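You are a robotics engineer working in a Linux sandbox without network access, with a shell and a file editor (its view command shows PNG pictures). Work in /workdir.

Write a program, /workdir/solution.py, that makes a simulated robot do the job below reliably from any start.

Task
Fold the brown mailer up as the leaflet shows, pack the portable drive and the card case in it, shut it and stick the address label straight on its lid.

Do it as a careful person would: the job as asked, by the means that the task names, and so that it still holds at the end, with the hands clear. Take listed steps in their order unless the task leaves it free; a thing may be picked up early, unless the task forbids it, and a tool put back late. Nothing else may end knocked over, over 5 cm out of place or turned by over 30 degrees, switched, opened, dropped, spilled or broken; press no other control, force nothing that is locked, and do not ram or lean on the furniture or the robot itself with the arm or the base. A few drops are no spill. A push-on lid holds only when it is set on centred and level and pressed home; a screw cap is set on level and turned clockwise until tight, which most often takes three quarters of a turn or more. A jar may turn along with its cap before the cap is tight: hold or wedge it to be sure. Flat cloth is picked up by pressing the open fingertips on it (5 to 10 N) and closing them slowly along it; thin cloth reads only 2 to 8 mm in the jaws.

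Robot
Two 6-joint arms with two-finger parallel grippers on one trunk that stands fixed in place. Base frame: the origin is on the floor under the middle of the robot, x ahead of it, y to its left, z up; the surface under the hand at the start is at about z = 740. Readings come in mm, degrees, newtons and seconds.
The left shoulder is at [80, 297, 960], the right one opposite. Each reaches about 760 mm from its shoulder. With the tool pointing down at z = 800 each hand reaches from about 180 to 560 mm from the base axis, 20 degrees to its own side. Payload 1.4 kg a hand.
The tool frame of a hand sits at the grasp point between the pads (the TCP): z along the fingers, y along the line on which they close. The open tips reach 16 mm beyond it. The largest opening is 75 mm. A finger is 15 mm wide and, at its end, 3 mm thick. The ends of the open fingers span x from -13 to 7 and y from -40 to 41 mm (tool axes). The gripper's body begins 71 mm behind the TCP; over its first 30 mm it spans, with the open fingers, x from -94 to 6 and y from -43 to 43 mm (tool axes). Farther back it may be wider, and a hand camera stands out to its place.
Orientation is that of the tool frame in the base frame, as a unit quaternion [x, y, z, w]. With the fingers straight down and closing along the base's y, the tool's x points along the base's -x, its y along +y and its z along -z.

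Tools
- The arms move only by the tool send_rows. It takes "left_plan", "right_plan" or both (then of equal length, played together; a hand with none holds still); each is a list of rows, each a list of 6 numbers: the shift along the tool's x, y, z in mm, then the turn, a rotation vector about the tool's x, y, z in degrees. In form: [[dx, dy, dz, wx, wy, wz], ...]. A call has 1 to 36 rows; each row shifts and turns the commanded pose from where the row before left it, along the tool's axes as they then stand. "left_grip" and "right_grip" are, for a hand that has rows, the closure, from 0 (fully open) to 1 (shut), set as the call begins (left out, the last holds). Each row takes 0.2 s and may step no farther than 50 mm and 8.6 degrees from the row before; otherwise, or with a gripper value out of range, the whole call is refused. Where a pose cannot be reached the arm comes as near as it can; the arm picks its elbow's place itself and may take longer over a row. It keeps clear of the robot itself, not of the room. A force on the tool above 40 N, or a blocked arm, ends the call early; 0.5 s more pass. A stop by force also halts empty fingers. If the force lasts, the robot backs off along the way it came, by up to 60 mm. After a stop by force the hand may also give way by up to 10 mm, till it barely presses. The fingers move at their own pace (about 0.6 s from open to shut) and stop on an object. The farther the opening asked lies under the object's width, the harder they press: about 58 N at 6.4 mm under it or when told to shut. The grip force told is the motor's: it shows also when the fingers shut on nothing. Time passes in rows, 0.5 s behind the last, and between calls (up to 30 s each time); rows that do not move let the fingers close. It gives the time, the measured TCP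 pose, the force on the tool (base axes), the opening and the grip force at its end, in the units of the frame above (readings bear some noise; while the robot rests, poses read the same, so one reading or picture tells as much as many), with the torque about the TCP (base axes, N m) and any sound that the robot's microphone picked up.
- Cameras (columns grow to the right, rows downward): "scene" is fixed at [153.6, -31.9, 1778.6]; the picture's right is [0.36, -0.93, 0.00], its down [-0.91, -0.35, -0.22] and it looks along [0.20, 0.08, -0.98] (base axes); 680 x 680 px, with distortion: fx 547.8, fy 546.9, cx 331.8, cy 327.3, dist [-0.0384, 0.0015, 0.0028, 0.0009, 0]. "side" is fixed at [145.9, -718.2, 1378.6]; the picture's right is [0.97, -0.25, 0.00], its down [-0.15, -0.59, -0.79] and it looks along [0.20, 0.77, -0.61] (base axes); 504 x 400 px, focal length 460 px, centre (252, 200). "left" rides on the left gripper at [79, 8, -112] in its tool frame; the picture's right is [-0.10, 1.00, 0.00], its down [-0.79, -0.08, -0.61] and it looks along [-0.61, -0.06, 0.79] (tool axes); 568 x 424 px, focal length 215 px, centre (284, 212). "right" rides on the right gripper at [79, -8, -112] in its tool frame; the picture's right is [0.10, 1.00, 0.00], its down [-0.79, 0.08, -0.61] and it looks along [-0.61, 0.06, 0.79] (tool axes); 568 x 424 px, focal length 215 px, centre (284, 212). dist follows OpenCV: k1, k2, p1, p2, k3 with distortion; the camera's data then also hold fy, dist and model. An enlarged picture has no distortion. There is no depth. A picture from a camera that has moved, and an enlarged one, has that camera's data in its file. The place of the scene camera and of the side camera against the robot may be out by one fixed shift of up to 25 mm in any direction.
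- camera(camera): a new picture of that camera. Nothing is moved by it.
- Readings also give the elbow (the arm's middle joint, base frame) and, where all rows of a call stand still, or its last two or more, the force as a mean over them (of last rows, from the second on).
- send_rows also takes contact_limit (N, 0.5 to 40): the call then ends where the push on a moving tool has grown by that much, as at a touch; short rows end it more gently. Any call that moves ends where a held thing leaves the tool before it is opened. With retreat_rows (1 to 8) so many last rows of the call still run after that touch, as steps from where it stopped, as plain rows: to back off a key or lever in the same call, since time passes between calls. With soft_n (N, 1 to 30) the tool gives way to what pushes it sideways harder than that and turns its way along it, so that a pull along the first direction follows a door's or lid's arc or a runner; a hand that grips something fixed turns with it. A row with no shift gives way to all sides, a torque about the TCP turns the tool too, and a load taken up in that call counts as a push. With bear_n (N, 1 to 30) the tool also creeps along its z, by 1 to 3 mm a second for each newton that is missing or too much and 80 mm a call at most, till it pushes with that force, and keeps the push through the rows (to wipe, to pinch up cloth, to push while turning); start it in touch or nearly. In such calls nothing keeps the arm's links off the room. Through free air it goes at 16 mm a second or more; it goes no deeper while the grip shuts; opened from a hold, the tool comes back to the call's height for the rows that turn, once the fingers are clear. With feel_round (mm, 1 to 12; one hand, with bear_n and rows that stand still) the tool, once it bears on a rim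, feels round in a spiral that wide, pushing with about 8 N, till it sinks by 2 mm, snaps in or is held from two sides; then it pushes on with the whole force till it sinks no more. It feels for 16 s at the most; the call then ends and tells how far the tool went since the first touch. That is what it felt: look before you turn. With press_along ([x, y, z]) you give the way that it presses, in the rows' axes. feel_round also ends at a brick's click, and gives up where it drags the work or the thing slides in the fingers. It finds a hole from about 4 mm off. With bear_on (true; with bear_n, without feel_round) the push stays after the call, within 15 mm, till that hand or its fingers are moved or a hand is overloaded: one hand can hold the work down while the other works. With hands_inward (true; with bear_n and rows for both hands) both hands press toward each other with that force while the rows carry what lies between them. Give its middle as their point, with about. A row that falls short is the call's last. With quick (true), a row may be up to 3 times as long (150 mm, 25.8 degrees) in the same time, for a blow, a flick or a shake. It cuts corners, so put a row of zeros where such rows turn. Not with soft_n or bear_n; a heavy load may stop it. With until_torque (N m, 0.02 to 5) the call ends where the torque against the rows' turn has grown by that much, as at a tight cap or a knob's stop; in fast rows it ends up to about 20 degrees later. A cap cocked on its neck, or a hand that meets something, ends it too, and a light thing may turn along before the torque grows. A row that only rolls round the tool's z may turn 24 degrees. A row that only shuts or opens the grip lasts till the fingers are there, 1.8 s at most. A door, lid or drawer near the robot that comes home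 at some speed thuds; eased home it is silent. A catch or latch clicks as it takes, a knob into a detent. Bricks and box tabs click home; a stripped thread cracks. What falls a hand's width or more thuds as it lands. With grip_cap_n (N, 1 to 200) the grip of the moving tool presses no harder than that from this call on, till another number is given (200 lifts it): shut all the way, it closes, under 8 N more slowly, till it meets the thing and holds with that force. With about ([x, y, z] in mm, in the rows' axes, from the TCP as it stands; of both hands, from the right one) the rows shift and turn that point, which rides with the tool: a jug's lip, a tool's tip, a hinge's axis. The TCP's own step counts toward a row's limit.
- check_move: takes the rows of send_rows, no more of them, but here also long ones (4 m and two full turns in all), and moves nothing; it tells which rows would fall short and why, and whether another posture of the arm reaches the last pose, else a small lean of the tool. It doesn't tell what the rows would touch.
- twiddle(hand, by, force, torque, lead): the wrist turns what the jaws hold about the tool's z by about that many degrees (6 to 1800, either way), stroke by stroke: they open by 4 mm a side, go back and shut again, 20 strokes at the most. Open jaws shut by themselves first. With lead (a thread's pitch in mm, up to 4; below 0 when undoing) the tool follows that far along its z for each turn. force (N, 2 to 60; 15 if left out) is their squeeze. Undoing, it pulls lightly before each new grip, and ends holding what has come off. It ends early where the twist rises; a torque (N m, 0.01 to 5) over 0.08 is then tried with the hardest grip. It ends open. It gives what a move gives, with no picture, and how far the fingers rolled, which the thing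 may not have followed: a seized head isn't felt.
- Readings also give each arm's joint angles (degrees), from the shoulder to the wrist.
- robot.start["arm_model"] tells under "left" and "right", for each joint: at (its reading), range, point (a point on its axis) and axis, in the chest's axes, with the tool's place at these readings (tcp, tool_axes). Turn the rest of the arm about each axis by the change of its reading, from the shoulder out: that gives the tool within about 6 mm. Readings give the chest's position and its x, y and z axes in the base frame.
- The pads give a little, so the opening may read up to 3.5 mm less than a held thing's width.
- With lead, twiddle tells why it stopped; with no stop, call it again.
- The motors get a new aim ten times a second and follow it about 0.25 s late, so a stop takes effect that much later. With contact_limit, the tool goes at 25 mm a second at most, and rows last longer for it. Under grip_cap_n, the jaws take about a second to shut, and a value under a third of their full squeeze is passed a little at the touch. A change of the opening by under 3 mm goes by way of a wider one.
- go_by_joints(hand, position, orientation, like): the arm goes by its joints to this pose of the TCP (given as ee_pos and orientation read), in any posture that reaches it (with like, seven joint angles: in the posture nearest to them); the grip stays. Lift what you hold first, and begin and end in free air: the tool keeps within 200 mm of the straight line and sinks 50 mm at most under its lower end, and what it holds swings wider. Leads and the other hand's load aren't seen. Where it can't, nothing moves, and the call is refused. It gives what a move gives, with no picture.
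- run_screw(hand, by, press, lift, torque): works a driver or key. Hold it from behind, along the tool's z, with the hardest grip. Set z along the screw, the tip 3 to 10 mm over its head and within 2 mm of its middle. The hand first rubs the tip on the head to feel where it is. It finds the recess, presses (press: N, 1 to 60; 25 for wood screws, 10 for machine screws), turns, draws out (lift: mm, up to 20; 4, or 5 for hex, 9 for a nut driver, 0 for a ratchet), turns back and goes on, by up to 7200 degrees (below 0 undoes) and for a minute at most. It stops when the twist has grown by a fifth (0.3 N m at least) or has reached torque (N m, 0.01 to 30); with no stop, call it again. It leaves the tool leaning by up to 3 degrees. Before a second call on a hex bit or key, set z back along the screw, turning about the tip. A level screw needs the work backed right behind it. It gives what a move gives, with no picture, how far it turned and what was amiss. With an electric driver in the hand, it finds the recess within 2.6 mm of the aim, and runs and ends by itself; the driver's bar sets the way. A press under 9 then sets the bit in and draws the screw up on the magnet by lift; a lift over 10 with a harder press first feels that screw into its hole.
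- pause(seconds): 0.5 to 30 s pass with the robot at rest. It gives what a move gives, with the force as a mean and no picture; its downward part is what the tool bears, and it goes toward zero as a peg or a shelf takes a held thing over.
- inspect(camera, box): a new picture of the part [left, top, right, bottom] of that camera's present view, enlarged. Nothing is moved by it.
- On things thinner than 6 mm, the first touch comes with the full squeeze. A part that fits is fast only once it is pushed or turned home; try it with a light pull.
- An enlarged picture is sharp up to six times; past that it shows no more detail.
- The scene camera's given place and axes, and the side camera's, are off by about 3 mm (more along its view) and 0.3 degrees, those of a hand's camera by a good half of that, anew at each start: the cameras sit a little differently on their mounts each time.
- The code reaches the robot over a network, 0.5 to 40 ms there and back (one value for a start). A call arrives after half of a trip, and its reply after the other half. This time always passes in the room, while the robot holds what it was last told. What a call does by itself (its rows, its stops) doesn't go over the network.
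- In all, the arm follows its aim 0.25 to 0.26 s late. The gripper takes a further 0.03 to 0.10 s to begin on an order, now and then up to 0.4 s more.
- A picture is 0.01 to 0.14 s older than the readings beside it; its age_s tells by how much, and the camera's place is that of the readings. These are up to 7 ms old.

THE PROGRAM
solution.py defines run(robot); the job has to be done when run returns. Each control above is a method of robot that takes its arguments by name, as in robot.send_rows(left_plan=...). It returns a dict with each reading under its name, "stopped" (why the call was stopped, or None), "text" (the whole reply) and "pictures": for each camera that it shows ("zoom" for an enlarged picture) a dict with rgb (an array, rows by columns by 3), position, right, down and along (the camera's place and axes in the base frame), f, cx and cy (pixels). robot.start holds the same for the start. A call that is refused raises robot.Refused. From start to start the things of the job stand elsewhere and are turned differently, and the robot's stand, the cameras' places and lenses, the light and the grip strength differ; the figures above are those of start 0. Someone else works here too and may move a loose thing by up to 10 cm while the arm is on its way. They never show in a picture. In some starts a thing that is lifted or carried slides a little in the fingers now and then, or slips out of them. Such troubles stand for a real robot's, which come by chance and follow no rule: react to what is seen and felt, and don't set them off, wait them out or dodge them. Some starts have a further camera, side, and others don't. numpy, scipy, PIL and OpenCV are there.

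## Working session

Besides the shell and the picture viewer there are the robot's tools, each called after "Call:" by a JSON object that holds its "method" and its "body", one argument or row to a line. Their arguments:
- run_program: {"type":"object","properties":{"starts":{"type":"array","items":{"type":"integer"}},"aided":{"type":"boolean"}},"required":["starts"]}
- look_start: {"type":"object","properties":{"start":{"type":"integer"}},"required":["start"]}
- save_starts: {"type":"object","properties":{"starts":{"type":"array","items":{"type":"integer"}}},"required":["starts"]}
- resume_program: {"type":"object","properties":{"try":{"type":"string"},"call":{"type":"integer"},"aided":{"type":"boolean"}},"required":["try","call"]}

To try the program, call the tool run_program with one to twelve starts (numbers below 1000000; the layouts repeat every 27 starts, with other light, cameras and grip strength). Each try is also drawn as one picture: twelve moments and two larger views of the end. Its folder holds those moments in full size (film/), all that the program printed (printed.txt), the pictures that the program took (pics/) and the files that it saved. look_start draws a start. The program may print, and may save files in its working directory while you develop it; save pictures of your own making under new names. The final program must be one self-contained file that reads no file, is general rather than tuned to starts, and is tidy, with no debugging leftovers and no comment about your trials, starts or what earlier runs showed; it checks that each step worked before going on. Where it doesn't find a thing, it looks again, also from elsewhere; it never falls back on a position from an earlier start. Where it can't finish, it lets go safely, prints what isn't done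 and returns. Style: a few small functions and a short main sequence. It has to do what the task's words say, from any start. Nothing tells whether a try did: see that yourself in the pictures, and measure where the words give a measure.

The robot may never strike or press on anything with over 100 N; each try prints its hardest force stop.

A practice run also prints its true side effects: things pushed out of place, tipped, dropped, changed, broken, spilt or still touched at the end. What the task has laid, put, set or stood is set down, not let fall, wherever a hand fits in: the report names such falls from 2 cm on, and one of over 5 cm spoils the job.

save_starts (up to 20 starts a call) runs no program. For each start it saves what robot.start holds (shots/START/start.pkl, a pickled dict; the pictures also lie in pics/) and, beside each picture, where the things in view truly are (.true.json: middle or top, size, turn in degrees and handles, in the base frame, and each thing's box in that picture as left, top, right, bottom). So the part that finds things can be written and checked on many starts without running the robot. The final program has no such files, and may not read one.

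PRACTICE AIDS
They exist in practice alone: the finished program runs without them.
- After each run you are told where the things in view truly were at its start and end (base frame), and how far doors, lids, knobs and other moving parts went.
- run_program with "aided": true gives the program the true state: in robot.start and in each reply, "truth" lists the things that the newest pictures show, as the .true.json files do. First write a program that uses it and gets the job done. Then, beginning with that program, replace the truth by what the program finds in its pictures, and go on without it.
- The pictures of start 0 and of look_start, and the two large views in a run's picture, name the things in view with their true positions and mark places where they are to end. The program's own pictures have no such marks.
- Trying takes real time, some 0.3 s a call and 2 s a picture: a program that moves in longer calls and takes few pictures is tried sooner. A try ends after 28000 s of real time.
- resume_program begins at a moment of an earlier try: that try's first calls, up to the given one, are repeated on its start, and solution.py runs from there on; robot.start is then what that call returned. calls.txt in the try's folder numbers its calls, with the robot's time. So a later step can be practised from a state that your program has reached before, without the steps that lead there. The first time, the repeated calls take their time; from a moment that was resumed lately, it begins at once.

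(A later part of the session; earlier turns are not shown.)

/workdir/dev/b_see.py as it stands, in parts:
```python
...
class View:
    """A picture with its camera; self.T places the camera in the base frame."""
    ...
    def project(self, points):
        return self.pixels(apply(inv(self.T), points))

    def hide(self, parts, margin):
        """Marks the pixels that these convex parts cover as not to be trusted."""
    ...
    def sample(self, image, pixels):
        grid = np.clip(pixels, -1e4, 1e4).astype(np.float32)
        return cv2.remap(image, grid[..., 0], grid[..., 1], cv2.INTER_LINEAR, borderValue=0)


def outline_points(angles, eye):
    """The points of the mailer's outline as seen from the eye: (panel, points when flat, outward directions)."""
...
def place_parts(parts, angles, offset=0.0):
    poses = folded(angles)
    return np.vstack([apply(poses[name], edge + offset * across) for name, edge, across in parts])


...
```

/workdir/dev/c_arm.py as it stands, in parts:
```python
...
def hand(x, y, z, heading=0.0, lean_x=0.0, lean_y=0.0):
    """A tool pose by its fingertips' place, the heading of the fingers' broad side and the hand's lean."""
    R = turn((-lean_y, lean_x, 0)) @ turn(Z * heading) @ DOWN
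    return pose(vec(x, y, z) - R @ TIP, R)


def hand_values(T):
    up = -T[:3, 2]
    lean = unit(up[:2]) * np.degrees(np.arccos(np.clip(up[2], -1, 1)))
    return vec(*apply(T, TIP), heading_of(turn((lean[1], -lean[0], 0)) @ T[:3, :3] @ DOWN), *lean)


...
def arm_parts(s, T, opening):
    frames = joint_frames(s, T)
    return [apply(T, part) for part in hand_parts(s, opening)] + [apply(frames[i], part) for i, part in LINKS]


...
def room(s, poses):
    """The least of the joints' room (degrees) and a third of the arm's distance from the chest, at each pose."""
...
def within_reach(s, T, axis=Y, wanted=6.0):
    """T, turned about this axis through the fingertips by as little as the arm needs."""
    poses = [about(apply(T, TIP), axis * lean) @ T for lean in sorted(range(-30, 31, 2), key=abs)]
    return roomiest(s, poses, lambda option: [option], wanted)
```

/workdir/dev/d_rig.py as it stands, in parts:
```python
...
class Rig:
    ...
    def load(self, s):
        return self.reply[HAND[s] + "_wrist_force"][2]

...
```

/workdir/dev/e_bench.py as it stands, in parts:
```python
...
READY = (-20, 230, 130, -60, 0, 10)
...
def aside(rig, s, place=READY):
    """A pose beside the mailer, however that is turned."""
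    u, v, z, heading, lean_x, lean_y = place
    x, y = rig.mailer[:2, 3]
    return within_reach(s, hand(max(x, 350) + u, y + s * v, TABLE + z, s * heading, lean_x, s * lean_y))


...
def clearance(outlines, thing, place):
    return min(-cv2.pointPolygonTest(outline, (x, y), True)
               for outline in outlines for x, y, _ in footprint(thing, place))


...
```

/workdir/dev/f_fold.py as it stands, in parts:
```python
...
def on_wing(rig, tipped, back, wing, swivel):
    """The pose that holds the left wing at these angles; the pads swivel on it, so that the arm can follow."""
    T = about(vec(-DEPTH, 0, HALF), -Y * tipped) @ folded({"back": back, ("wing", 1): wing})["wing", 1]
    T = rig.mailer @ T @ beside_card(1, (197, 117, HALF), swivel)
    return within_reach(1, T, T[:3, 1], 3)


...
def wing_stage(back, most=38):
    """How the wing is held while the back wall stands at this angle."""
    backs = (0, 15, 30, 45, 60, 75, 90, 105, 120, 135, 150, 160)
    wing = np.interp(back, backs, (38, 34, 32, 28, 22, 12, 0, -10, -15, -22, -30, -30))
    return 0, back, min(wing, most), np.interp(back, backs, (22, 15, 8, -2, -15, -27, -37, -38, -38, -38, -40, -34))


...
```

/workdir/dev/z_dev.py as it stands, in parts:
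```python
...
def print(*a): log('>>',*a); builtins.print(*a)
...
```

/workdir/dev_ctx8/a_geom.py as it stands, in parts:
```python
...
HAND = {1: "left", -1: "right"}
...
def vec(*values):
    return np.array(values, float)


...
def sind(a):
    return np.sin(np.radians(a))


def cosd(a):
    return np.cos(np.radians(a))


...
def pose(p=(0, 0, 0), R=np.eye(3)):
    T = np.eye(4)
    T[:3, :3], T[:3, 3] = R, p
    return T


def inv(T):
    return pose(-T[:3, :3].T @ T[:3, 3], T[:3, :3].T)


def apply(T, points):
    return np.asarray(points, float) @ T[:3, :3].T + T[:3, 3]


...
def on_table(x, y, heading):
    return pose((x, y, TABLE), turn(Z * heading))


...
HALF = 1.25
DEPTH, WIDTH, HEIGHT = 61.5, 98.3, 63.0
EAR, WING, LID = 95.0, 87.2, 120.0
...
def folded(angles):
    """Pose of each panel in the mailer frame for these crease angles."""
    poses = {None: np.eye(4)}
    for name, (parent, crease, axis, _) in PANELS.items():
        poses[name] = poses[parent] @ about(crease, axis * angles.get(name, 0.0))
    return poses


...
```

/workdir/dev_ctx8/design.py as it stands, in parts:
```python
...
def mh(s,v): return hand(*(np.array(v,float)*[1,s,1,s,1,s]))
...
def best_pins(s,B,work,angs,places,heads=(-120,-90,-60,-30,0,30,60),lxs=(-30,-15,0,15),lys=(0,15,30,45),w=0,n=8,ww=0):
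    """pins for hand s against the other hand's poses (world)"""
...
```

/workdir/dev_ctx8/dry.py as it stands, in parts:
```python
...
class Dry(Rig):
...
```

View /workdir/m.png

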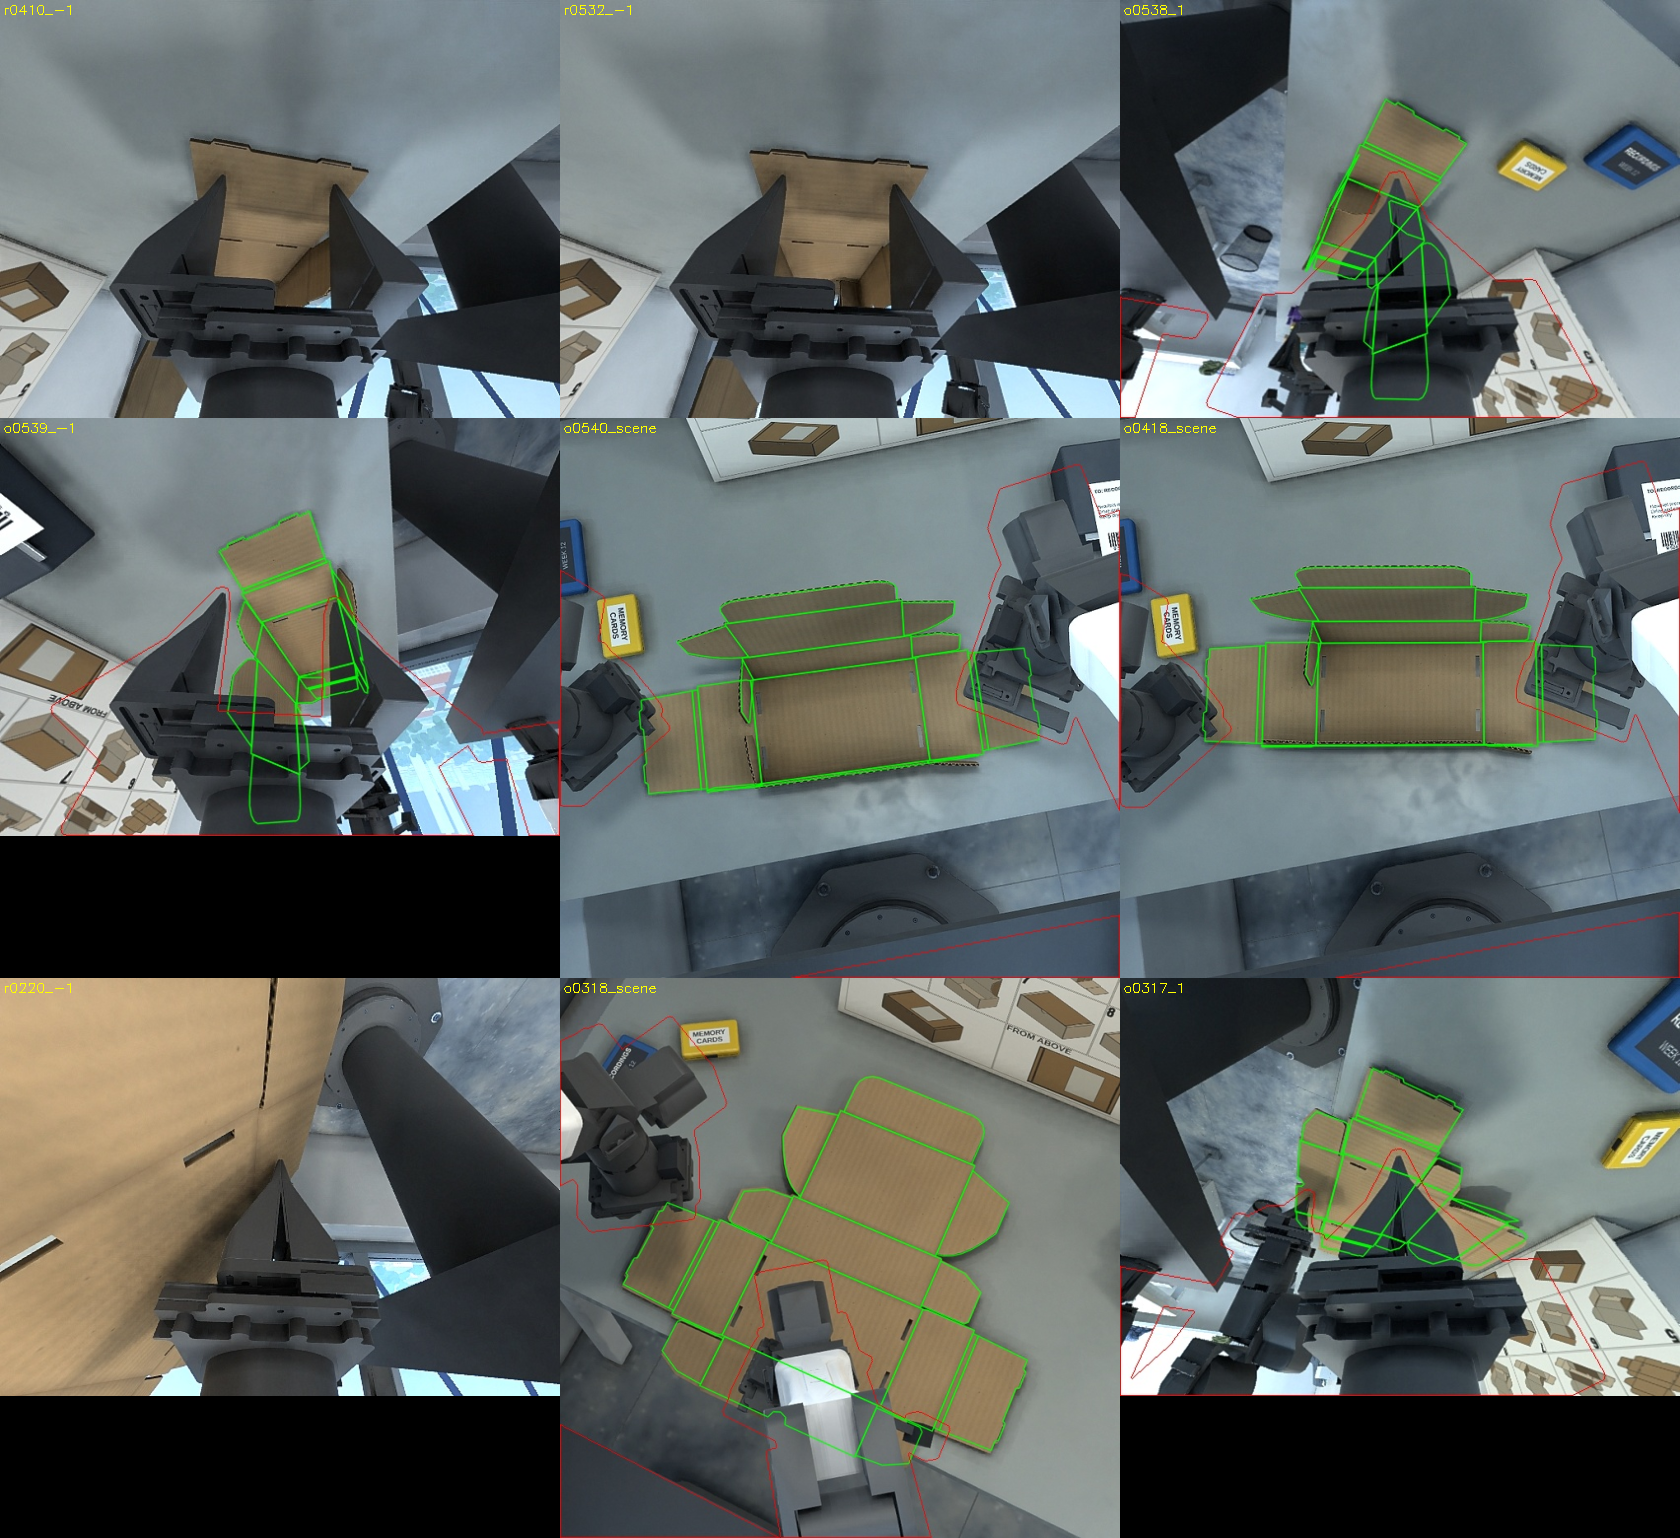

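```bash
cd /workdir; cat dev/design.py dev/dry.py dev/util.py | cut -c1-260; cat dev/mock.py | cut -c1-260; cat mk.sh ed.py
```

```text
import glob
for f in sorted(glob.glob('/workdir/dev/[a-h]_*.py'))+['/workdir/dev/util.py']: exec(open(f).read())
from scipy.spatial import ConvexHull
def surface(part,sp):
    H=ConvexHull(part+np.random.default_rng(0).normal(0,1e-3,part.shape)); out=[]
    for a,b,c in part[H.simplices]:
        n=int(max(np.linalg.norm(a-b),np.linalg.norm(a-c),np.linalg.norm(b-c))/sp)+1
        out+=[a+(b-a)*i/n+(c-a)*j/n for i in range(n+1) for j in range(n+1-i)]
    out=np.array(out); _,k=np.unique((out/sp).round(),axis=0,return_index=True); return out[k]
_c={}
def hand_cloud(s,w):
    if (s,w) not in _c:
        T=hand(400,0,800); P=[apply(inv(T),p) for p in arm_parts(s,T,w)[:8]]
        _c[s,w]=np.vstack([surface(p,sp) for p,sp in zip(P,(4,9,4,9,12,16,10,9))])
    return _c[s,w]
_L=[(i,surface(p,14)) for i,p in LINKS[1:]]
def link_cloud(s,T):
    F=joint_frames(s,T); return np.vstack([apply(F[i],c) for i,c in _L])
FIELD={}
for n,p in PANELS.items():
    m=np.ones((900,900),np.uint8); cv2.fillPoly(m,[(p[3][:,:2]+400).round().astype(np.int32)],0); FIELD[n]=cv2.distanceTransform(m,cv2.DIST_L2,5)
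def panel_dist(P,angles,names=None):
    poses=folded(angles); out={}
    for n in names or PANELS:
        q=apply(inv(poses[n]),P); i=np.clip(q[...,:2]+400.5,0,899).astype(int)
        out[n]=np.hypot(FIELD[n][i[...,1],i[...,0]],q[...,2]-HALF)-HALF
    return out
def clearance(s,T,B,angles,w=0,tip=20):
    """clearances of the hand (tool pose T, world) apart from its last `tip` mm"""
    C=hand_cloud(s,w); C=C[C[:,2]<16-tip]; P=apply(T,C); Q=apply(inv(B),P)
    d={k:v.min() for k,v in panel_dist(Q,angles).items()}; d['table']=Q[:,2].min()
    L=apply(inv(B),link_cloud(s,T)); k,v=min(((k,v.min()) for k,v in panel_dist(L,angles).items()),key=lambda kv:kv[1]); d['arm:'+nm(k)]=v
    d['slab']=np.linalg.norm(np.maximum(P-[150,400,897],0),axis=1).min()
    return d
def render(B,angles,hands,eye,look,f=700,size=(480,400),extra=()):
    z=unit(vec(*look)-eye); x=unit(np.cross(z,Z)); R=np.stack([x,np.cross(z,x),z],1); Ci=inv(B@pose(eye,R))
    W,H=size; im=np.full((H,W,3),235,np.uint8); zb=np.full((H,W),1e9); tris=[]
    poses=folded(angles)
    for n,p in PANELS.items(): tris.append((apply(B@poses[n],p[3]),(60,130,190)))
    parts=[(p,(90,90,90) if s>0 else (130,90,70)) for s,T,w in hands for p in arm_parts(s,T,w)]+[(p,(60,60,200)) for p in extra]
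    for p,col in parts:
        for t in p[ConvexHull(p+np.random.default_rng(0).normal(0,1e-3,p.shape)).simplices]: tris.append((t,col))
    yy,xx=np.mgrid[:H,:W]; ray=np.stack([(xx-W/2)/f,(yy-H/2)/f,xx*0+1],-1)
    for t,col in tris:
        q=apply(Ci,t)
        if q[:,2].min()<30: continue
        n=unit(np.cross(q,np.roll(q,-1,0)).sum(0)); px=(q[:,:2]/q[:,2:]*f+[W/2,H/2]).astype(np.int32)
        m=np.zeros((H,W),np.uint8); cv2.fillPoly(m,[px],1)
        if len(t)>3: cv2.polylines(m,[px],True,2)
        k=m>0; d=(n@q[0])/(ray[k]@n+1e-9); d=np.clip(d,q[:,2].min(),q[:,2].max()); ok=d<zb[k]; idx=tuple(a[ok] for a in np.nonzero(k))
        zb[idx]=d[ok]; im[idx]=np.clip(np.array(col)*(0.6+0.7*abs(n@unit(vec(.3,.6,.7))))*np.where(m[idx]==2,0.4,1)[:,None],0,255)
    return im
def search_way(s,B,way,w=0,tip=20,alist=range(-150,91,15),leanmax=60,want=12,prefer=None,other=None,ignore=()):
    """way: list of (tip xyz, angles); Viterbi over orientations"""
    O=np.array([(a,lx,ly) for a in alist for lx in range(-60,61,10) for ly in range(-60,61,10) if np.hypot(lx,ly)<=leanmax],float)
    R=np.array([hand(0,0,0,s*a,lx,s*ly) for a,lx,ly in O]); C=hand_cloud(s,w); C=C[C[:,2]<16-tip][::3]; costs=[]
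    for k,(p,ang) in enumerate(way):
        T=R.copy(); T[:,:3,3]+=vec(*p)*[1,s,1]; room=joint_room(s,B@T); ok=room>3
        Q=C@T[ok,:3,:3].transpose(0,2,1)+T[ok,None,:3,3]
        d=np.min([v.min(1) for n,v in panel_dist(Q,ang).items() if n not in ignore]+[Q[...,2].min(1)],0)
        Lq=np.array([apply(inv(B),link_cloud(s,t)[::7]) for t in B@T[ok]]); d=np.minimum(d,np.min([v.min(1) for v in panel_dist(Lq,ang).values()],0)-6)
        P=apply(B,Q); d=np.minimum(d,np.linalg.norm(np.maximum(P-[150,400,897],0),axis=2).min(1)-10)
        if other is not None:
            from scipy.spatial import cKDTree
            d=np.minimum(d,cKDTree(other).query(P[:,::3],distance_upper_bound=40)[0].min(1)-10)
        c=np.full(len(O),1e4); c[ok]=np.maximum(want-d,0)**2*2+np.maximum(15-room[ok],0)**2*.5+np.hypot(O[ok,1],O[ok,2])*.05+(d<0)*200
        if prefer: c+=prefer(k,O)
        costs.append(c)
    D=((O[:,None]-O[None])**2).sum(2)*0.01; tot=costs[0]; back=[]
    for c in costs[1:]: M=tot[None]+D; back.append(M.argmin(1)); tot=c+M.min(1)
    i=[tot.argmin()]
    for b in back[::-1]: i.append(b[i[-1]])
    res=[np.r_[p,O[j]] for (p,_),j in zip(way,i[::-1])]
    show(s,B,res,[a for _,a in way],w,tip); return res
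def mh(s,v): return hand(*(np.array(v,float)*[1,s,1,s,1,s]))
def nm(k): return k if isinstance(k,str) else ''.join(w[0] for w in k[0].split())+('L' if k[1]>0 else 'R')
def show(s,B,vals,angs,w=0,tip=20):
    for v,ang in zip(vals,angs):
        T=B@mh(s,v); d=clearance(s,T,B,ang,w,tip); k=sorted(d,key=d.get)[:3]
        print(np.round(v).astype(int),'room %.0f'%joint_room(s,[T])[0],joints_for(s,T[None])[0].round().astype(int),' '.join('%s %.0f'%(nm(n),d[n]) for n in k))
from scipy.spatial import cKDTree
def body(s,T,w=0): return np.vstack([apply(T,hand_cloud(s,w)[::2]),link_cloud(s,T)[::2]])
def best_pins(s,B,work,angs,places,heads=(-120,-90,-60,-30,0,30,60),lxs=(-30,-15,0,15),lys=(0,15,30,45),w=0,n=8,ww=0):
    """pins for hand s against the other hand's poses (world)"""
    tree=cKDTree(np.vstack([body(-s,T,ww) for T in work])); out=[]
    for p,a,lx,ly in product(places,heads,lxs,lys):
        T=B@mh(s,(*p,a,lx,ly)); r=room(s,[T])[0]
        if r<8: continue
        c=min((min(clearance(s,T,B,ang,w,tip=35).items(),key=lambda kv:kv[1])[::-1] for ang in angs),key=lambda c:c[0])
        if c[0]<8: continue
        d=tree.query(body(s,T,w),distance_upper_bound=80)[0].min()
        out.append((round(min(d,c[0]*1.5,80)),round(min(d,80)),round(c[0]),nm(c[1]),round(r),p,a,lx,ly))
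    for o in sorted(out,reverse=True)[:n]: print(o)
exec(open('/workdir/dev/design.py').read())
tr=say=ck=peek=lambda *a,**k:None
class Dry(Rig):
    def __init__(r,x,y,h=0,angles={}):
        r.mean=np.r_[np.zeros(44),x,y,h]; r.angles={**{n:0. for n in PANELS if n!='floor'},**angles}; r.clicks=0; r.rests={}; r.unsure=set()
        r.aim={s:r.at(s,*READY) for s in HAND}; r.log=[]; r.w={1:0,-1:0}; r.robot=r; r.reply={'text':''}
    def reading(r,s): return r.aim[s]
    def opening(r,s): return r.w[s]
    def load(r,s): return 10
    def pause(r,seconds): return {'text':'click'}
    def look(r,*a,guesses=({},),**k): r.angles.update(guesses[0]); return 1.0
    def touch(r,s,T,*a,**k): r.move({s:[T]}); return T
    def move(r,paths,step=40,grip=None,**k):
        poses=r.row_poses(paths,max(step,25))
        for s in poses:
            if grip is not None: r.w[s]=75*(1-grip)
            r.log+=[(s,T,r.w[s]) for T in poses[s]]; r.aim[s]=poses[s][-1]
    def grip(r,s,closure,force=0): r.w[s]=75*(1-closure)
    def pushing(r,s,T,force,part=TIP):
        A=Rig.pushing(r,s,T,force,part); r.pushed=getattr(r,'pushed',[])+[(s,A)]; return T
def score(r):
    out={}
    for s in HAND:
        P=[T for k,T,w in r.log if k==s]
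        if not P: continue
        j=joint_room(s,P+[A for k,A in getattr(r,'pushed',[]) if k==s]).min(); d=1e3
        for T in P[::2]:
            Q=np.vstack([apply(T,hand_cloud(s,30)[::6]),link_cloud(s,T)[::6]]); d=min(d,np.linalg.norm(np.maximum(np.maximum(Q-CHEST.max(0),CHEST.min(0)-Q),0),axis=1).min())
        out[s]=(j,d)
    return out
def heights(r):
    H=np.full((100,110),255.)
    for s,T,w in r.log:
        Q=apply(inv(r.mailer),np.vstack([apply(T,hand_cloud(s,int(round(w/15))*15)),link_cloud(s,T)])); i=np.clip(((450-Q[:,0])/8).astype(int),0,99); j=np.clip(((550-Q[:,1])/10).astype(int),0,109); np.minimum.at(H,(i,j),Q[:,2])
    return H
import json,glob,pickle,sys,os
np.set_printoptions(precision=1, suppress=True, linewidth=200)
def loadpic(f):
    p=json.load(open(f[:-4]+'.json')); p={k:(np.array(v) if isinstance(v,list) else v) for k,v in p.items()}; p['rgb']=cv2.imread(f)[...,::-1].copy(); return p
def true_box(things):
    seen={t['name']:t for t in things}
    m=seen['brown mailer']; a=m['yaw']+90; A=[];B=[]
    return on_table(*m['centre'][:2],a)
def shot_truth(s):
    th=[]
    for f in glob.glob(f'/workdir/shots/{s}/pics/*.true.json'): th+=json.load(open(f))['things']
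    seen={t['name']:t for t in th}
    C={'back wall':(93.2,0),'front wall':(-92.7,0),'lid':(184.5,0)}
    for s_,n in ((1,'left '),(-1,'right ')):
        C.update({n+'back ear':(91.7,122.5*s_),n+'front ear':(-91.7,122.5*s_),n+'inner wall':(0,199.1*s_),n+'outer wall':(0,130*s_),n+'wall top':(0,164.9*s_),n+'lid wing':(185.8,110.2*s_)})
    A=[(0,0)];B=[seen['brown mailer']['centre'][:2]]
    for k,v in C.items():
        if 'brown mailer '+k in seen: A.append(v);B.append(seen['brown mailer '+k]['centre'][:2])
    A=np.array(A,float);B=np.array(B);a=A-A.mean(0);b=B-B.mean(0)
    h=np.degrees(np.arctan2(np.sum(a[:,0]*b[:,1]-a[:,1]*b[:,0]),np.sum(a*b)))
    c=B.mean(0)-turn(Z*h)[:2,:2]@A.mean(0)
    return on_table(*c,h),seen
def draw(view,T,angles,im=None,col=(0,255,0),scale=1):
    im=cv2.resize(view.rgb[...,::-1].copy(),None,fx=scale,fy=scale,interpolation=cv2.INTER_CUBIC) if im is None else im
    poses=folded(angles)
    for n,p in PANELS.items():
        q=(view.pixels(apply(T@poses[n],p[3]))+.5)*scale-.5
        cv2.polylines(im,[(np.clip(q,-5000,5000)*16).astype(np.int32)],True,col,1,cv2.LINE_AA,4)
    return im
def tile(ims,cols,out='/workdir/m.png'):
    h=max(i.shape[0] for i in ims); w=max(i.shape[1] for i in ims)
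    M=np.zeros(((len(ims)+cols-1)//cols*h,cols*w,3),np.uint8)
    for k,i in enumerate(ims): M[k//cols*h:k//cols*h+i.shape[0],k%cols*w:k%cols*w+i.shape[1]]=i
    cv2.imwrite(out,M)
"""mock.py starts...: kinematic dry run of solution.py: catches python errors, joint limits and near misses"""
import sys,pickle,numpy as np,os,copy
from scipy.spatial import cKDTree
src=open('/workdir/solution.py').read(); G={}; os.makedirs('/tmp/mock',exist_ok=True); os.chdir('/tmp/mock'); exec(compile(src,'solution.py','exec'),G); globals().update({k:v for k,v in G.items() if not k.startswith('__') and k!='print'})
exec(open('/workdir/dev/util.py').read())
d=open('/workdir/dev/design.py').read(); exec(d[d.index('from scipy.spatial import ConvexHull'):d.index('def clearance')]); NH={}
VERB=os.environ.get('V','')
def cloud(s,T,w):
    P=apply(T,hand_cloud(s,int(round(w/15))*15)[::4]); NH[s]=len(P)
    return np.vstack([P,link_cloud(s,T)[::3]])
def boxdist(P,T,lo,hi): Q=apply(inv(T),P); return np.linalg.norm(np.maximum(np.maximum(Q-hi,lo-Q),0),axis=1).min()
class Mock:
    class Refused(Exception): pass
    def __init__(m,START):
        m.start=pickle.load(open(f'/workdir/shots/{START}/start.pkl','rb')); m.B,seen=shot_truth(START); m.start['truth']=list(seen.values())
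        m.places={k:vec(*seen[n]['centre'][:2],seen[n]['yaw']+o) for k,n,o in (('drive','portable drive',0),('card case','card case',0),('label','address label',90))}
        m.places['leaflet']=vec(*find_leaflet(View(m.start['pictures']['scene']))[1]); m.places['mailer']=vec(*m.B[:2,3],heading_of(m.B))
        m.r=dict(m.start); m.r['text']=''; m.r.pop('pictures',None); m.t=0; m.near={}
        m.T={s:pose(m.r[h+'_ee_pos'],Rotation.from_quat(m.r[h+'_orientation']).as_matrix()) for s,h in HAND.items()}; m.n=0
    def out(m):
        for s,h in HAND.items(): m.r[h+'_ee_pos']=m.T[s][:3,3].tolist(); m.r[h+'_orientation']=Rotation.from_matrix(m.T[s][:3,:3]).as_quat().tolist()
        return dict(m.r)
    def send_rows(m,**k):
        n=max(len(v) for a,v in k.items() if a.endswith('plan')); assert n<=36; m.t+=n*.2+.5; m.n+=1; worst={}
        names=[f.name for f in traceback.extract_stack() if f.filename=='solution.py']
        for i in range(n):
            for s,h in HAND.items():
                if h+'_grip' in k: m.r[h+'_grip_width']=75*(1-k[h+'_grip'])
                if k.get('grip_cap_n')==30 and h=='left': m.r[h+'_grip_width']=THINGS[m.thing][0][1]
                if h+'_plan' in k:
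                    r=np.array(k[h+'_plan'][i]); m.check(r,names)
                    m.T[s]=m.T[s]@pose(r[:3],turn(r[3:]))
            if i%2 and i<n-1: continue
            C={s:cloud(s,m.T[s],m.r[HAND[s]+'_grip_width']) for s in HAND}
            d={'hands':cKDTree(C[1]).query(C[-1],distance_upper_bound=30)[0].min()}
            for s in HAND:
                if HAND[s]+'_plan' not in k: continue
                c=HAND[s][0]; P=C[s][:NH[s]]; d['slab'+c]=np.linalg.norm(np.maximum(np.c_[P[:,0]-150,abs(P[:,1])-400,P[:,2]-897],0),axis=1).min(); d['room'+c]=joint_room(s,[m.T[s]])[0]*4+4
                far=np.linalg.norm(P-m.T[s][:3,3],axis=1)>60; d['table'+c]=P[far,2].min()-740
                if 'take_label' not in names or i==0: d['feeder'+c]=boxdist(C[s],on_table(*m.places['label']),vec(-45+24*('take_label' in names),-60,0),vec(97,60,77))
                d['leaflet'+c]=boxdist(C[s],on_table(*m.places['leaflet'])@pose(R=turn(Y*14)),vec(0,-209,0),vec(5,209,315))
                if not {'carry','calibrate'}&set(names) and 'label' in m.rig.places:
                    for t in SLOTS:
                        if t in m.rig.places and np.linalg.norm(m.rig.places[t][:2]-m.rig.mailer[:2,3])>80 and t not in m.packed: z=vec(*THINGS[t][0][:2],0)/2; d[t+c]=boxdist(C[s],on_table(*m.rig.places[t]),-z,z+(0,0,18))+4
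                if 'P' in VERB and not {'carry_wing','drag','push','leave_wing','roll_side','latch_side','sweep_side'}&set(names):
                    Q=apply(inv(m.rig.mailer),np.vstack([P[np.linalg.norm(P-m.T[s][:3,3],axis=1)>35],C[s][NH[s]:]])); kk,v=min(((a,v.min()) for a,v in panel_dist(Q,m.rig.angles).items()),key=lambda kv:kv[1]); d[nm(kk)+c]=v+4
            for a,v in d.items(): worst[a]=min(worst.get(a,1e9),v)
        where='/'.join([n for n in names if n not in ('call','play','move','go','run','attempt','fold','<lambda>','reach','grip')][-2:])
        for a,v in worst.items():
            if v<(12 if VERB else 7): m.near[where,a]=min(m.near.get((where,a),99),v)
        return m.out()
    def check(m,r,names):
        if np.linalg.norm(r[:3])>50 or np.linalg.norm(r[3:])>8.6: m.near['/'.join(names[-5:-2]),'ROW']=np.linalg.norm(r[3:])
    def camera(m,camera): m.n+=1; return {'pictures':{camera:m.start['pictures'].get(camera,m.start['pictures']['scene'])},'text':''}
    def inspect(m,camera,box): m.n+=1; return {'pictures':{'zoom':m.start['pictures']['scene']},'text':''}
    def pause(m,seconds): m.t+=seconds; return dict(m.out(),text='click')
def fake_look(rig,cameras,*guesses,**k):
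    m.rig=rig; m.n+=len(cameras); m.pics+=len(cameras); rig.angles.update((guesses or [{}])[0]); rig.views=[]; return True
def fake_block(view,thing,place,spans,lift=0):
    m.thing=thing; m.pics+=1
    if lift==2.5: m.packed.add(thing)
    return 1.,(m.places[thing] if spans[0]>200 else vec(*place))
def init(rig,robot,_i=G['Rig'].__init__): _i(rig,robot); m.rig=rig
def wrapdrag(f):
    def drag(rig,goal):
        a=rig.mean[44:47].copy(); b=vec(*goal[:2,3],heading_of(goal)); m.drags.append(b.round().astype(int).tolist()); poses=folded(rig.angles); P=np.vstack([apply(poses[n],RIMS[n][0]) for n in PANELS])
        for t in np.linspace(0.1,1,10):
            H=halfway(rig.mailer,goal); h=vec(*H[:2,3],heading_of(H)); Q=apply(on_table(*(a+(h-a)*2*t if t<.5 else h+(b-h)*(2*t-1))),P)
            for nme,v in (('feeder',boxdist(Q,on_table(*m.places['label']),vec(-21,-60,0),vec(97,60,77))),('leaflet',boxdist(Q,on_table(*m.places['leaflet'])@pose(R=turn(Y*14)),vec(0,-209,0),vec(5,209,315))),*[(t_,boxdist(Q,on_table(*rig.places[t_]),-vec(*THIN
                if v<7: m.near['blank',nme]=min(m.near.get(('blank',nme),99),v)
        return f(rig,goal)
    return drag
G['Rig'].__init__=init; G['Rig'].touch=lambda rig,s,T,*a,**k:(rig.move({s:[T]}),T)[1]; G['Rig'].look=fake_look; G['Rig'].view=lambda *a,**k:None; G['MOCK']=True
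G['find_block']=fake_block; G['find_blank']=lambda *a:(1,m.places['mailer']); G['find_leaflet']=lambda *a:(1,m.places['leaflet'])
G['bring'].__defaults__=(wrapdrag(G['drag']),)+G['bring'].__defaults__[1:]
for START in map(int,sys.argv[1:]):
    m=Mock(START); m.pics=0; m.packed=set(); m.drags=[]; G['JOBI']=0; G['print']=lambda *a:print('  !!',*a) if not a[0].startswith('done') else None
    parks=[]; _say=G['say']; G['say']=lambda rig,s,tag='',*more: parks.append('%s %d,%d c%d'%(s[0],*more[1][:2],more[0])) if tag=='goal' else None
    G['run'](m); print('start %d: %.0f s, %d calls, %d pics'%(START,m.t,m.n,m.pics),parks,m.drags)
    by={}
    for (w,a),v in m.near.items(): by.setdefault(w,[]).append('%s %.0f'%(a,v))
    if by: print('   ','; '.join('%s: %s'%(w,', '.join(v)) for w,v in by.items()))
#!/bin/bash
cd /workdir; python3 dev/mock.py $(seq 0 13) > /tmp/m1.txt 2>&1 & cd /workdir; python3 dev/mock.py $(seq 14 26) > /tmp/m2.txt 2>&1; wait; cat /tmp/m1.txt /tmp/m2.txt | sed 's/ s, [0-9]* calls, [0-9]* pics//; s/stick_label\/take_label: feederr [3-7];\?//' | grep -v '^ *$' | cut -c1-${1:-420}
class F:
    def __init__(s,n): s.p='/workdir/dev/'+n+'.py'; s.s=open(s.p).read()
    def rep(s,a,b,n=1):
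        assert a in s.s,a
        assert n==0 or s.s.count(a)==n,(s.s.count(a),a)
        s.s=s.s.replace(a,b); open(s.p,'w').write(s.s); return s
    def span(s,a,b,new):
        i=s.s.index(a); j=s.s.index(b,i+1) if b else len(s.s); s.s=s.s[:i]+new+s.s[j:]; open(s.p,'w').write(s.s); return s
```

```bash
cd /workdir; cat > t.py <<'E'
exec(open('/workdir/dev/dry.py').read())
def front_finger(B,angle,v):
    lean = np.clip(angle - 100, -25, -12); face = max(lean + 98, angle); outward = vec(-sind(angle), 0, -cosd(angle))
    tip = vec(-DEPTH - 62 * cosd(angle), v, 62 * sind(angle) + HALF) + 13 * vec(cosd(face), 0, -sind(face))
    return within_reach(1,B@hand(*(tip + 3.5 * outward), -90, lean, 33))
for y in (-25,60):
    B=on_table(408,y,0); print('front',y)
    W=[front_finger(B,a,50) for a in (25,60,90,120,146)]; print([room(1,[T])[0].round() for T in W])
    best_pins(-1,B,W,[{'back':84,'lid':8,'front':a} for a in (25,90,120,146)],[(u,v,3) for u in (8,16,24) for v in (30,50,70)],lxs=(-20,-10,0),lys=(15,25,35,45),n=6)
def ear_finger(B,s,name,angle,height):
    way = 1 if name == "back ear" else -1
    T = folded({'back':82,'front':84, (name, s): angle})[name, s]
    late = np.clip((angle - 90) / 45, 0, 1)
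    lean = vec(48, -42, 33) + late * vec(7, -5, -11) if way > 0 else vec(-90, -12, 46) + late * vec(0, 6, 0)
    tip = apply(T, (way * (DEPTH + height), s * (EAR + 46), -3)) * (1, s, 1)
    return within_reach(s,B@mh(s,(*tip,*lean)))
for y in (-25,60):
  for s in (1,-1):
    for name in ('back ear','front ear'):
        B=on_table(405,y,0); print(name,s,y)
        W=[ear_finger(B,s,name,a,25) for a in (-20,30,60,90,115,135)]; print([room(s,[T])[0].round() for T in W])
        best_pins(-s,B,W,[{'back':84,'lid':8,'front':87,('back ear',-s):a,('front ear',-s):a} for a in (0,82)],[(u,v,3) for u in (-10,5) for v in (20,45,70)],lxs=(-30,-20,-10,0),lys=(5,15,25,35),n=3)
E
time python3 t.py
```

```text
front -25
[np.float64(7.0), np.float64(15.0), np.float64(31.0), np.float64(40.0), np.float64(41.0)]
front 60
[np.float64(7.0), np.float64(15.0), np.float64(32.0), np.float64(40.0), np.float64(43.0)]
back ear 1 -25
[np.float64(43.0), np.float64(36.0), np.float64(29.0), np.float64(26.0), np.float64(23.0), np.float64(23.0)]
(14, 55, 9, 'front', 25, (-10, 45, 3), 0, -30, 5)
(14, 42, 9, 'front', 25, (-10, 20, 3), 0, -30, 5)
(13, 49, 8, 'arm:flap', 30, (5, 20, 3), 0, -30, 5)
front ear 1 -25
[np.float64(21.0), np.float64(32.0), np.float64(34.0), np.float64(35.0), np.float64(38.0), np.float64(39.0)]
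(14, 59, 9, 'front', 25, (-10, 45, 3), 0, -30, 5)
(14, 37, 9, 'front', 25, (-10, 20, 3), 0, -30, 5)
(13, 37, 8, 'arm:flap', 30, (5, 20, 3), 0, -30, 5)
back ear -1 -25
[np.float64(44.0), np.float64(35.0), np.float64(30.0), np.float64(27.0), np.float64(23.0), np.float64(23.0)]
(17, 43, 11, 'lid', 30, (5, 20, 3), 0, -30, 5)
(16, 20, 11, 'front', 47, (-10, 20, 3), -90, -10, 15)
(16, 18, 10, 'arm:flap', 48, (-10, 45, 3), -90, -10, 5)
front ear -1 -25
[np.float64(22.0), np.float64(31.0), np.float64(36.0), np.float64(38.0), np.float64(41.0), np.float64(41.0)]
(17, 29, 11, 'lid', 30, (5, 20, 3), 0, -30, 5)
(14, 47, 9, 'front', 25, (-10, 45, 3), 0, -30, 5)
(14, 29, 9, 'front', 25, (-10, 20, 3), 0, -30, 5)
back ear 1 60
[np.float64(44.0), np.float64(35.0), np.float64(30.0), np.float64(28.0), np.float64(24.0), np.float64(23.0)]
(17, 67, 11, 'lid', 30, (5, 45, 3), 0, -30, 5)
(17, 49, 11, 'lid', 30, (5, 20, 3), 0, -30, 5)
(17, 22, 12, 'arm:lid', 44, (-10, 45, 3), -90, -10, 5)
front ear 1 60
[np.float64(23.0), np.float64(33.0), np.float64(37.0), np.float64(38.0), np.float64(41.0), np.float64(42.0)]
(17, 49, 11, 'lid', 30, (5, 45, 3), 0, -30, 5)
(17, 30, 11, 'lid', 30, (5, 20, 3), 0, -30, 5)
(14, 47, 9, 'front', 25, (-10, 45, 3), 0, -30, 5)
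back ear -1 60
[np.float64(42.0), np.float64(35.0), np.float64(29.0), np.float64(26.0), np.float64(24.0), np.float64(24.0)]
(15, 43, 10, 'arm:flap', 30, (5, 20, 3), 0, -30, 5)
(14, 44, 9, 'front', 25, (-10, 45, 3), 0, -30, 5)
(14, 31, 9, 'front', 25, (-10, 20, 3), 0, -30, 5)
front ear -1 60
[np.float64(19.0), np.float64(31.0), np.float64(32.0), np.float64(34.0), np.float64(37.0), np.float64(38.0)]
(15, 34, 10, 'arm:flap', 30, (5, 20, 3), 0, -30, 5)
(14, 56, 9, 'front', 25, (-10, 45, 3), 0, -30, 5)
(14, 32, 9, 'front', 25, (-10, 20, 3), 0, -30, 5)
real	0m43.320s
user	0m43.314s
sys	0m0.077s
```

```bash
cd /workdir; sed -i 's/if c\[0\]<8: continue/if c[0]<globals().get("LEAST",8): continue/' dev/design.py; cat > t.py <<'E'
exec(open('/workdir/dev/dry.py').read())
LEAST=-1
def front_finger(B,angle,v):
    lean = np.clip(angle - 100, -25, -12); face = max(lean + 98, angle); outward = vec(-sind(angle), 0, -cosd(angle))
    tip = vec(-DEPTH - 62 * cosd(angle), v, 62 * sind(angle) + HALF) + 13 * vec(cosd(face), 0, -sind(face))
    return within_reach(1,B@hand(*(tip + 3.5 * outward), -90, lean, 33))
for y in (-25,60):
    B=on_table(408,y,0); print('front',y)
    W=[front_finger(B,a,40) for a in (25,60,90,120,142)]
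    best_pins(-1,B,W,[{'back':84,'lid':8,'front':a} for a in (120,141)],[(u,v,3) for u in (12,18,24,30) for v in (50,70,88)],heads=(-120,-105,-90,-75),lxs=(-21,-14,-7,0),lys=(25,35,45,55),n=8)
E
time python3 t.py
```

```text
front -25
(13, 61, 9, 'arm:wR', 53, (30, 88, 3), -90, -14, 35)
(12, 75, 8, 'feR', 39, (30, 88, 3), -105, -14, 45)
(11, 61, 8, 'feR', 40, (30, 88, 3), -105, -14, 35)
(11, 60, 7, 'feR', 51, (24, 88, 3), -90, -14, 35)
(10, 60, 7, 'front', 40, (24, 88, 3), -105, -14, 35)
(9, 79, 6, 'wR', 32, (18, 88, 3), -105, 0, 45)
(8, 80, 5, 'table', 20, (30, 88, 3), -120, -7, 55)
(8, 73, 5, 'feR', 48, (24, 88, 3), -90, -14, 45)
front 60
(15, 77, 10, 'arm:wR', 48, (24, 88, 3), -105, -7, 45)
(14, 75, 9, 'wR', 35, (30, 88, 3), -120, -7, 45)
(12, 75, 8, 'feR', 45, (30, 88, 3), -105, -14, 45)
(12, 73, 8, 'feR', 48, (18, 88, 3), -90, -7, 45)
(11, 75, 7, 'front', 49, (18, 88, 3), -105, -7, 45)
(11, 61, 8, 'feR', 47, (30, 88, 3), -105, -14, 35)
(11, 60, 7, 'feR', 49, (24, 88, 3), -90, -14, 35)
(10, 60, 7, 'front', 45, (24, 88, 3), -105, -14, 35)
real	0m9.739s
user	0m9.589s
sys	0m0.090s
```

```bash
cd /workdir; cat > t.py <<'E'
exec(open('/workdir/dev/dry.py').read())
LEAST=2
def front_finger(B,angle,v):
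    lean = np.clip(angle - 100, -25, -12); face = max(lean + 98, angle); outward = vec(-sind(angle), 0, -cosd(angle))
    tip = vec(-DEPTH - 62 * cosd(angle), v, 62 * sind(angle) + HALF) + 13 * vec(cosd(face), 0, -sind(face))
    return within_reach(1,B@hand(*(tip + 3.5 * outward), -90, lean, 33))
for y in (-25,60):
    B=on_table(400,y,0); print('front',y)
    W=[front_finger(B,a,35) for a in (25,60,90,120,142)]
    best_pins(-1,B,W,[{'back':50,'lid':3,'front':a} for a in (120,146)],[(u,v,3) for u in (28,) for v in (35,50)],heads=(-120,-90,-60),lxs=(0,10),lys=(20,30,40),n=3)
for x,y in ((288,-35),(300,30),(385,-100),(385,40),(438,-100)):
    r=Dry(x,y); B=r.mailer; print('back',x,y)
    W=[on_wing(r,*wing_stage(b)) for b in (0,45,75,98)]
    best_pins(-1,B,W,[{'back':b,'front':26} for b in (70,95)],[(u,v,3) for u in (-25,-10) for v in (45,65)],heads=(-120,-90,-60,-30,0),lxs=(-35,-25,-15),lys=(5,20,35,45),n=5)
E
time python3 t.py
```

```text
front -25
(33, 33, 22, 'front', 23, (28, 50, 3), -120, 10, 30)
(32, 45, 21, 'arm:wR', 20, (28, 50, 3), -120, 10, 40)
(30, 47, 20, 'lid', 52, (28, 50, 3), -60, 0, 30)
front 60
(33, 45, 22, 'front', 33, (28, 50, 3), -120, 10, 40)
(33, 33, 22, 'front', 34, (28, 50, 3), -120, 10, 30)
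(30, 47, 20, 'lid', 51, (28, 50, 3), -60, 0, 30)
back 288 -35
(40, 80, 27, 'arm:flap', 8, (-25, 45, 3), -90, -15, 20)
(35, 80, 24, 'arm:flap', 9, (-25, 65, 3), -90, -15, 20)
(31, 80, 21, 'arm:flap', 8, (-25, 45, 3), -90, -15, 35)
(28, 80, 19, 'arm:flap', 8, (-25, 65, 3), -90, -15, 35)
(25, 80, 17, 'lid', 9, (-10, 65, 3), -60, -25, 20)
back 300 30
(47, 66, 32, 'floor', 11, (-25, 65, 3), -90, -15, 5)
(47, 49, 32, 'floor', 11, (-25, 45, 3), -90, -15, 5)
(43, 80, 29, 'floor', 12, (-25, 65, 3), -90, -15, 20)
(43, 80, 29, 'floor', 12, (-25, 45, 3), -90, -15, 20)
(35, 80, 23, 'floor', 8, (-25, 65, 3), -90, -15, 35)
back 385 -100
(42, 80, 28, 'floor', 27, (-25, 45, 3), -120, -15, 20)
(42, 80, 28, 'floor', 26, (-25, 65, 3), -120, -15, 20)
(42, 80, 28, 'floor', 24, (-25, 65, 3), -90, -25, 5)
(42, 72, 28, 'floor', 24, (-25, 45, 3), -90, -25, 5)
(42, 60, 28, 'floor', 30, (-10, 45, 3), -90, -25, 5)
back 385 40
(45, 74, 30, 'wR', 33, (-10, 65, 3), -120, -15, 5)
(42, 80, 28, 'floor', 33, (-10, 45, 3), -120, -15, 20)
(42, 80, 28, 'floor', 28, (-25, 65, 3), -120, -15, 20)
(42, 80, 28, 'floor', 28, (-25, 45, 3), -120, -15, 20)
(42, 80, 28, 'floor', 25, (-25, 65, 3), -90, -25, 5)
back 438 -100
(42, 80, 28, 'floor', 34, (-25, 65, 3), -90, -25, 5)
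(42, 80, 28, 'floor', 25, (-25, 45, 3), -120, -15, 20)
(42, 80, 28, 'arm:flap', 22, (-25, 65, 3), -120, -15, 20)
(42, 69, 28, 'floor', 35, (-25, 45, 3), -90, -25, 5)
(41, 80, 27, 'front', 27, (-25, 65, 3), -120, -15, 5)
real	0m5.992s
user	0m5.951s
sys	0m0.048s
```

```bash
cd /workdir; cat > t.py <<'E'
exec(open('/workdir/dev/dry.py').read())
def camera(s,T):
    R=np.array([[-0.10*s,1,0],[-0.79,-0.08*s,-0.61],[-0.61,-0.06*s,0.79]]).T
    C=T@pose((79,8*s,-112),R)
    v=View(dict(rgb=np.zeros((424,568,3),np.uint8),right=C[:3,0],down=C[:3,1],along=C[:3,2],position=C[:3,3],f=215,cx=284,cy=212)); return v
walls={'back':84,'front':84,'lid':5}
ears={**walls,**{(e,s):82 for e in ('front ear','back ear') for s in HAND}}
sides={**walls,**{(e,s):90 for e in ('front ear','back ear','outer','top','inner') for s in HAND}}
states=[{},{'back':48,'front':25},walls,ears,sides,{**sides,'flap':58,('wing',1):97,('wing',-1):97},{**sides,'back':90,'lid':90,'flap':90,('wing',1):92,('wing',-1):92}]
def rate(place,x=400,y=-25,s=1,w=0):
    r=Dry(x,y); T=aside(r,s,place); v=camera(s,T); v.hide(arm_parts(s,T,w)[:6],5); out=[]
    for a in states:
        P=apply(r.mailer,place_parts(outline_points(a,apply(inv(r.mailer),v.T[:3,3])),a)); out.append(int((v.sample(v.clear,v.project(P)[None])[0]>.9).sum()))
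    c=min(min(clearance(s,T,r.mailer,a,75,tip=0).values()) for a in states)
    return out,round(c),round(room(s,[T])[0]),hand_values(T)[3:].round()
print(READY,rate(READY),rate(READY,w=75))
for u,v,z in ((-20,230,130),(20,220,130),(0,200,150)):
  for h in (-60,-30,0):
    for lx,ly in ((0,25),(0,40),(-15,35),(15,35)):
        print((u,v,z,h,lx,ly),rate((u,v,z,h,lx,ly)))
E
time python3 t.py
```

```text
(-20, 230, 130, -60, 0, 10) ([224, 180, 164, 143, 117, 117, 121], 62, 32, array([-60.,  -0.,  10.])) ([188, 158, 140, 130, 147, 152, 217], 62, 32, array([-60.,  -0.,  10.]))
(-20, 230, 130, -60, 0, 25) ([259, 204, 188, 184, 217, 212, 240], 83, 36, array([-60.,  -0.,  25.]))
(-20, 230, 130, -60, 0, 40) ([301, 218, 206, 199, 240, 244, 286], 103, 36, array([-60.,  -0.,  40.]))
(-20, 230, 130, -60, -15, 35) ([303, 251, 261, 258, 317, 320, 373], 107, 48, array([-60., -15.,  35.]))
(-20, 230, 130, -60, 15, 35) ([272, 188, 178, 174, 202, 204, 231], 79, 15, array([-60.,  15.,  35.]))
(-20, 230, 130, -30, 0, 25) ([249, 225, 284, 261, 303, 318, 403], 84, 35, array([-30.,  -0.,  25.]))
(-20, 230, 130, -30, 0, 40) ([267, 240, 329, 305, 355, 360, 423], 104, 35, array([-30.,  -0.,  40.]))
(-20, 230, 130, -30, -15, 35) ([298, 260, 351, 311, 357, 378, 451], 110, 35, array([-30., -15.,  35.]))
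(-20, 230, 130, -30, 15, 35) ([223, 206, 256, 220, 271, 282, 298], 78, 14, array([-30.,  15.,  35.]))
(-20, 230, 130, 0, 0, 25) ([251, 259, 384, 380, 425, 434, 442], 81, 34, array([ 0., -0., 25.]))
(-20, 230, 130, 0, 0, 40) ([252, 266, 386, 372, 424, 436, 461], 95, 35, array([ 0., -0., 40.]))
(-20, 230, 130, 0, -15, 35) ([217, 244, 399, 359, 410, 421, 448], 101, 30, array([ -0., -15.,  35.]))
(-20, 230, 130, 0, 15, 35) ([236, 248, 308, 303, 365, 370, 375], 76, 14, array([ 0., 15., 35.]))
(20, 220, 130, -60, 0, 25) ([273, 221, 187, 166, 210, 208, 259], 73, 32, array([-60.,  -0.,  25.]))
(20, 220, 130, -60, 0, 40) ([308, 232, 211, 191, 258, 262, 310], 89, 34, array([-60.,  -0.,  40.]))
(20, 220, 130, -60, -15, 35) ([310, 254, 233, 201, 272, 266, 378], 92, 55, array([-60., -15.,  35.]))
(20, 220, 130, -60, 15, 35) ([268, 201, 187, 182, 225, 223, 266], 81, 9, array([-60.,  15.,  35.]))
(20, 220, 130, -30, 0, 25) ([260, 233, 269, 257, 318, 369, 385], 63, 31, array([-30.,  -0.,  25.]))
(20, 220, 130, -30, 0, 40) ([273, 241, 297, 271, 345, 376, 383], 75, 32, array([-30.,  -0.,  40.]))
(20, 220, 130, -30, -15, 35) ([268, 232, 289, 284, 366, 401, 401], 78, 49, array([-30., -15.,  35.]))
(20, 220, 130, -30, 15, 35) ([244, 228, 283, 253, 310, 309, 342], 63, 8, array([-30.,  15.,  35.]))
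(20, 220, 130, 0, 0, 25) ([232, 248, 322, 310, 360, 365, 358], 54, 31, array([ 0., -0., 25.]))
(20, 220, 130, 0, 0, 40) ([219, 246, 333, 316, 376, 385, 384], 63, 32, array([ 0., -0., 40.]))
(20, 220, 130, 0, -15, 35) ([208, 221, 326, 324, 399, 410, 437], 65, 44, array([ -0., -15.,  35.]))
(20, 220, 130, 0, 15, 35) ([248, 261, 318, 309, 375, 365, 385], 55, 8, array([ 0., 15., 35.]))
(0, 200, 150, -60, 0, 25) ([270, 220, 198, 204, 244, 241, 280], 69, 31, array([-60.,  -0.,  25.]))
(0, 200, 150, -60, 0, 40) ([297, 216, 188, 182, 252, 275, 313], 75, 35, array([-60.,  -0.,  40.]))
(0, 200, 150, -60, -15, 35) ([293, 245, 240, 211, 299, 296, 372], 79, 54, array([-60., -15.,  35.]))
(0, 200, 150, -60, 15, 35) ([293, 203, 184, 184, 218, 227, 270], 67, 11, array([-60.,  15.,  35.]))
(0, 200, 150, -30, 0, 25) ([274, 239, 256, 239, 288, 295, 335], 64, 30, array([-30.,  -0.,  25.]))
(0, 200, 150, -30, 0, 40) ([268, 255, 284, 270, 339, 334, 370], 84, 33, array([-30.,  -0.,  40.]))
(0, 200, 150, -30, -15, 35) ([263, 242, 323, 311, 379, 400, 463], 88, 42, array([-30., -15.,  35.]))
(0, 200, 150, -30, 15, 35) ([241, 221, 274, 264, 319, 301, 337], 72, 10, array([-30.,  15.,  35.]))
(0, 200, 150, 0, 0, 25) ([248, 264, 365, 369, 413, 415, 378], 59, 30, array([ 0., -0., 25.]))
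(0, 200, 150, 0, 0, 40) ([257, 258, 349, 352, 405, 426, 414], 68, 33, array([ 0., -0., 40.]))
(0, 200, 150, 0, -15, 35) ([228, 217, 396, 380, 406, 422, 448], 72, 37, array([ -0., -15.,  35.]))
(0, 200, 150, 0, 15, 35) ([246, 252, 296, 267, 301, 345, 306], 55, 10, array([ 0., 15., 35.]))
real	0m9.664s
user	0m9.696s
sys	0m0.079s
```

```bash
cd /workdir; cat > t2.py <<'E'
import cv2,pickle,numpy as np
ims=[]
for f,box in (('runs/078_start12/look0631.pkl',None),('runs/078_start12/look0540.pkl',None)):
    d=pickle.load(open(f,'rb')); v=d['views'][-1]; im=cv2.imdecode(v['rgb'],1)[...,::-1]; print(im.shape,v['f'])
    ims.append(cv2.resize(im[300:520,130:560],None,fx=3,fy=3,interpolation=cv2.INTER_CUBIC))
cv2.imwrite('m.png',np.vstack(ims))
E
python3 t2.py
```

```text
(680, 680, 3) [1016.8 1016.8]
(680, 680, 3) [1019.3 1019.3]
```

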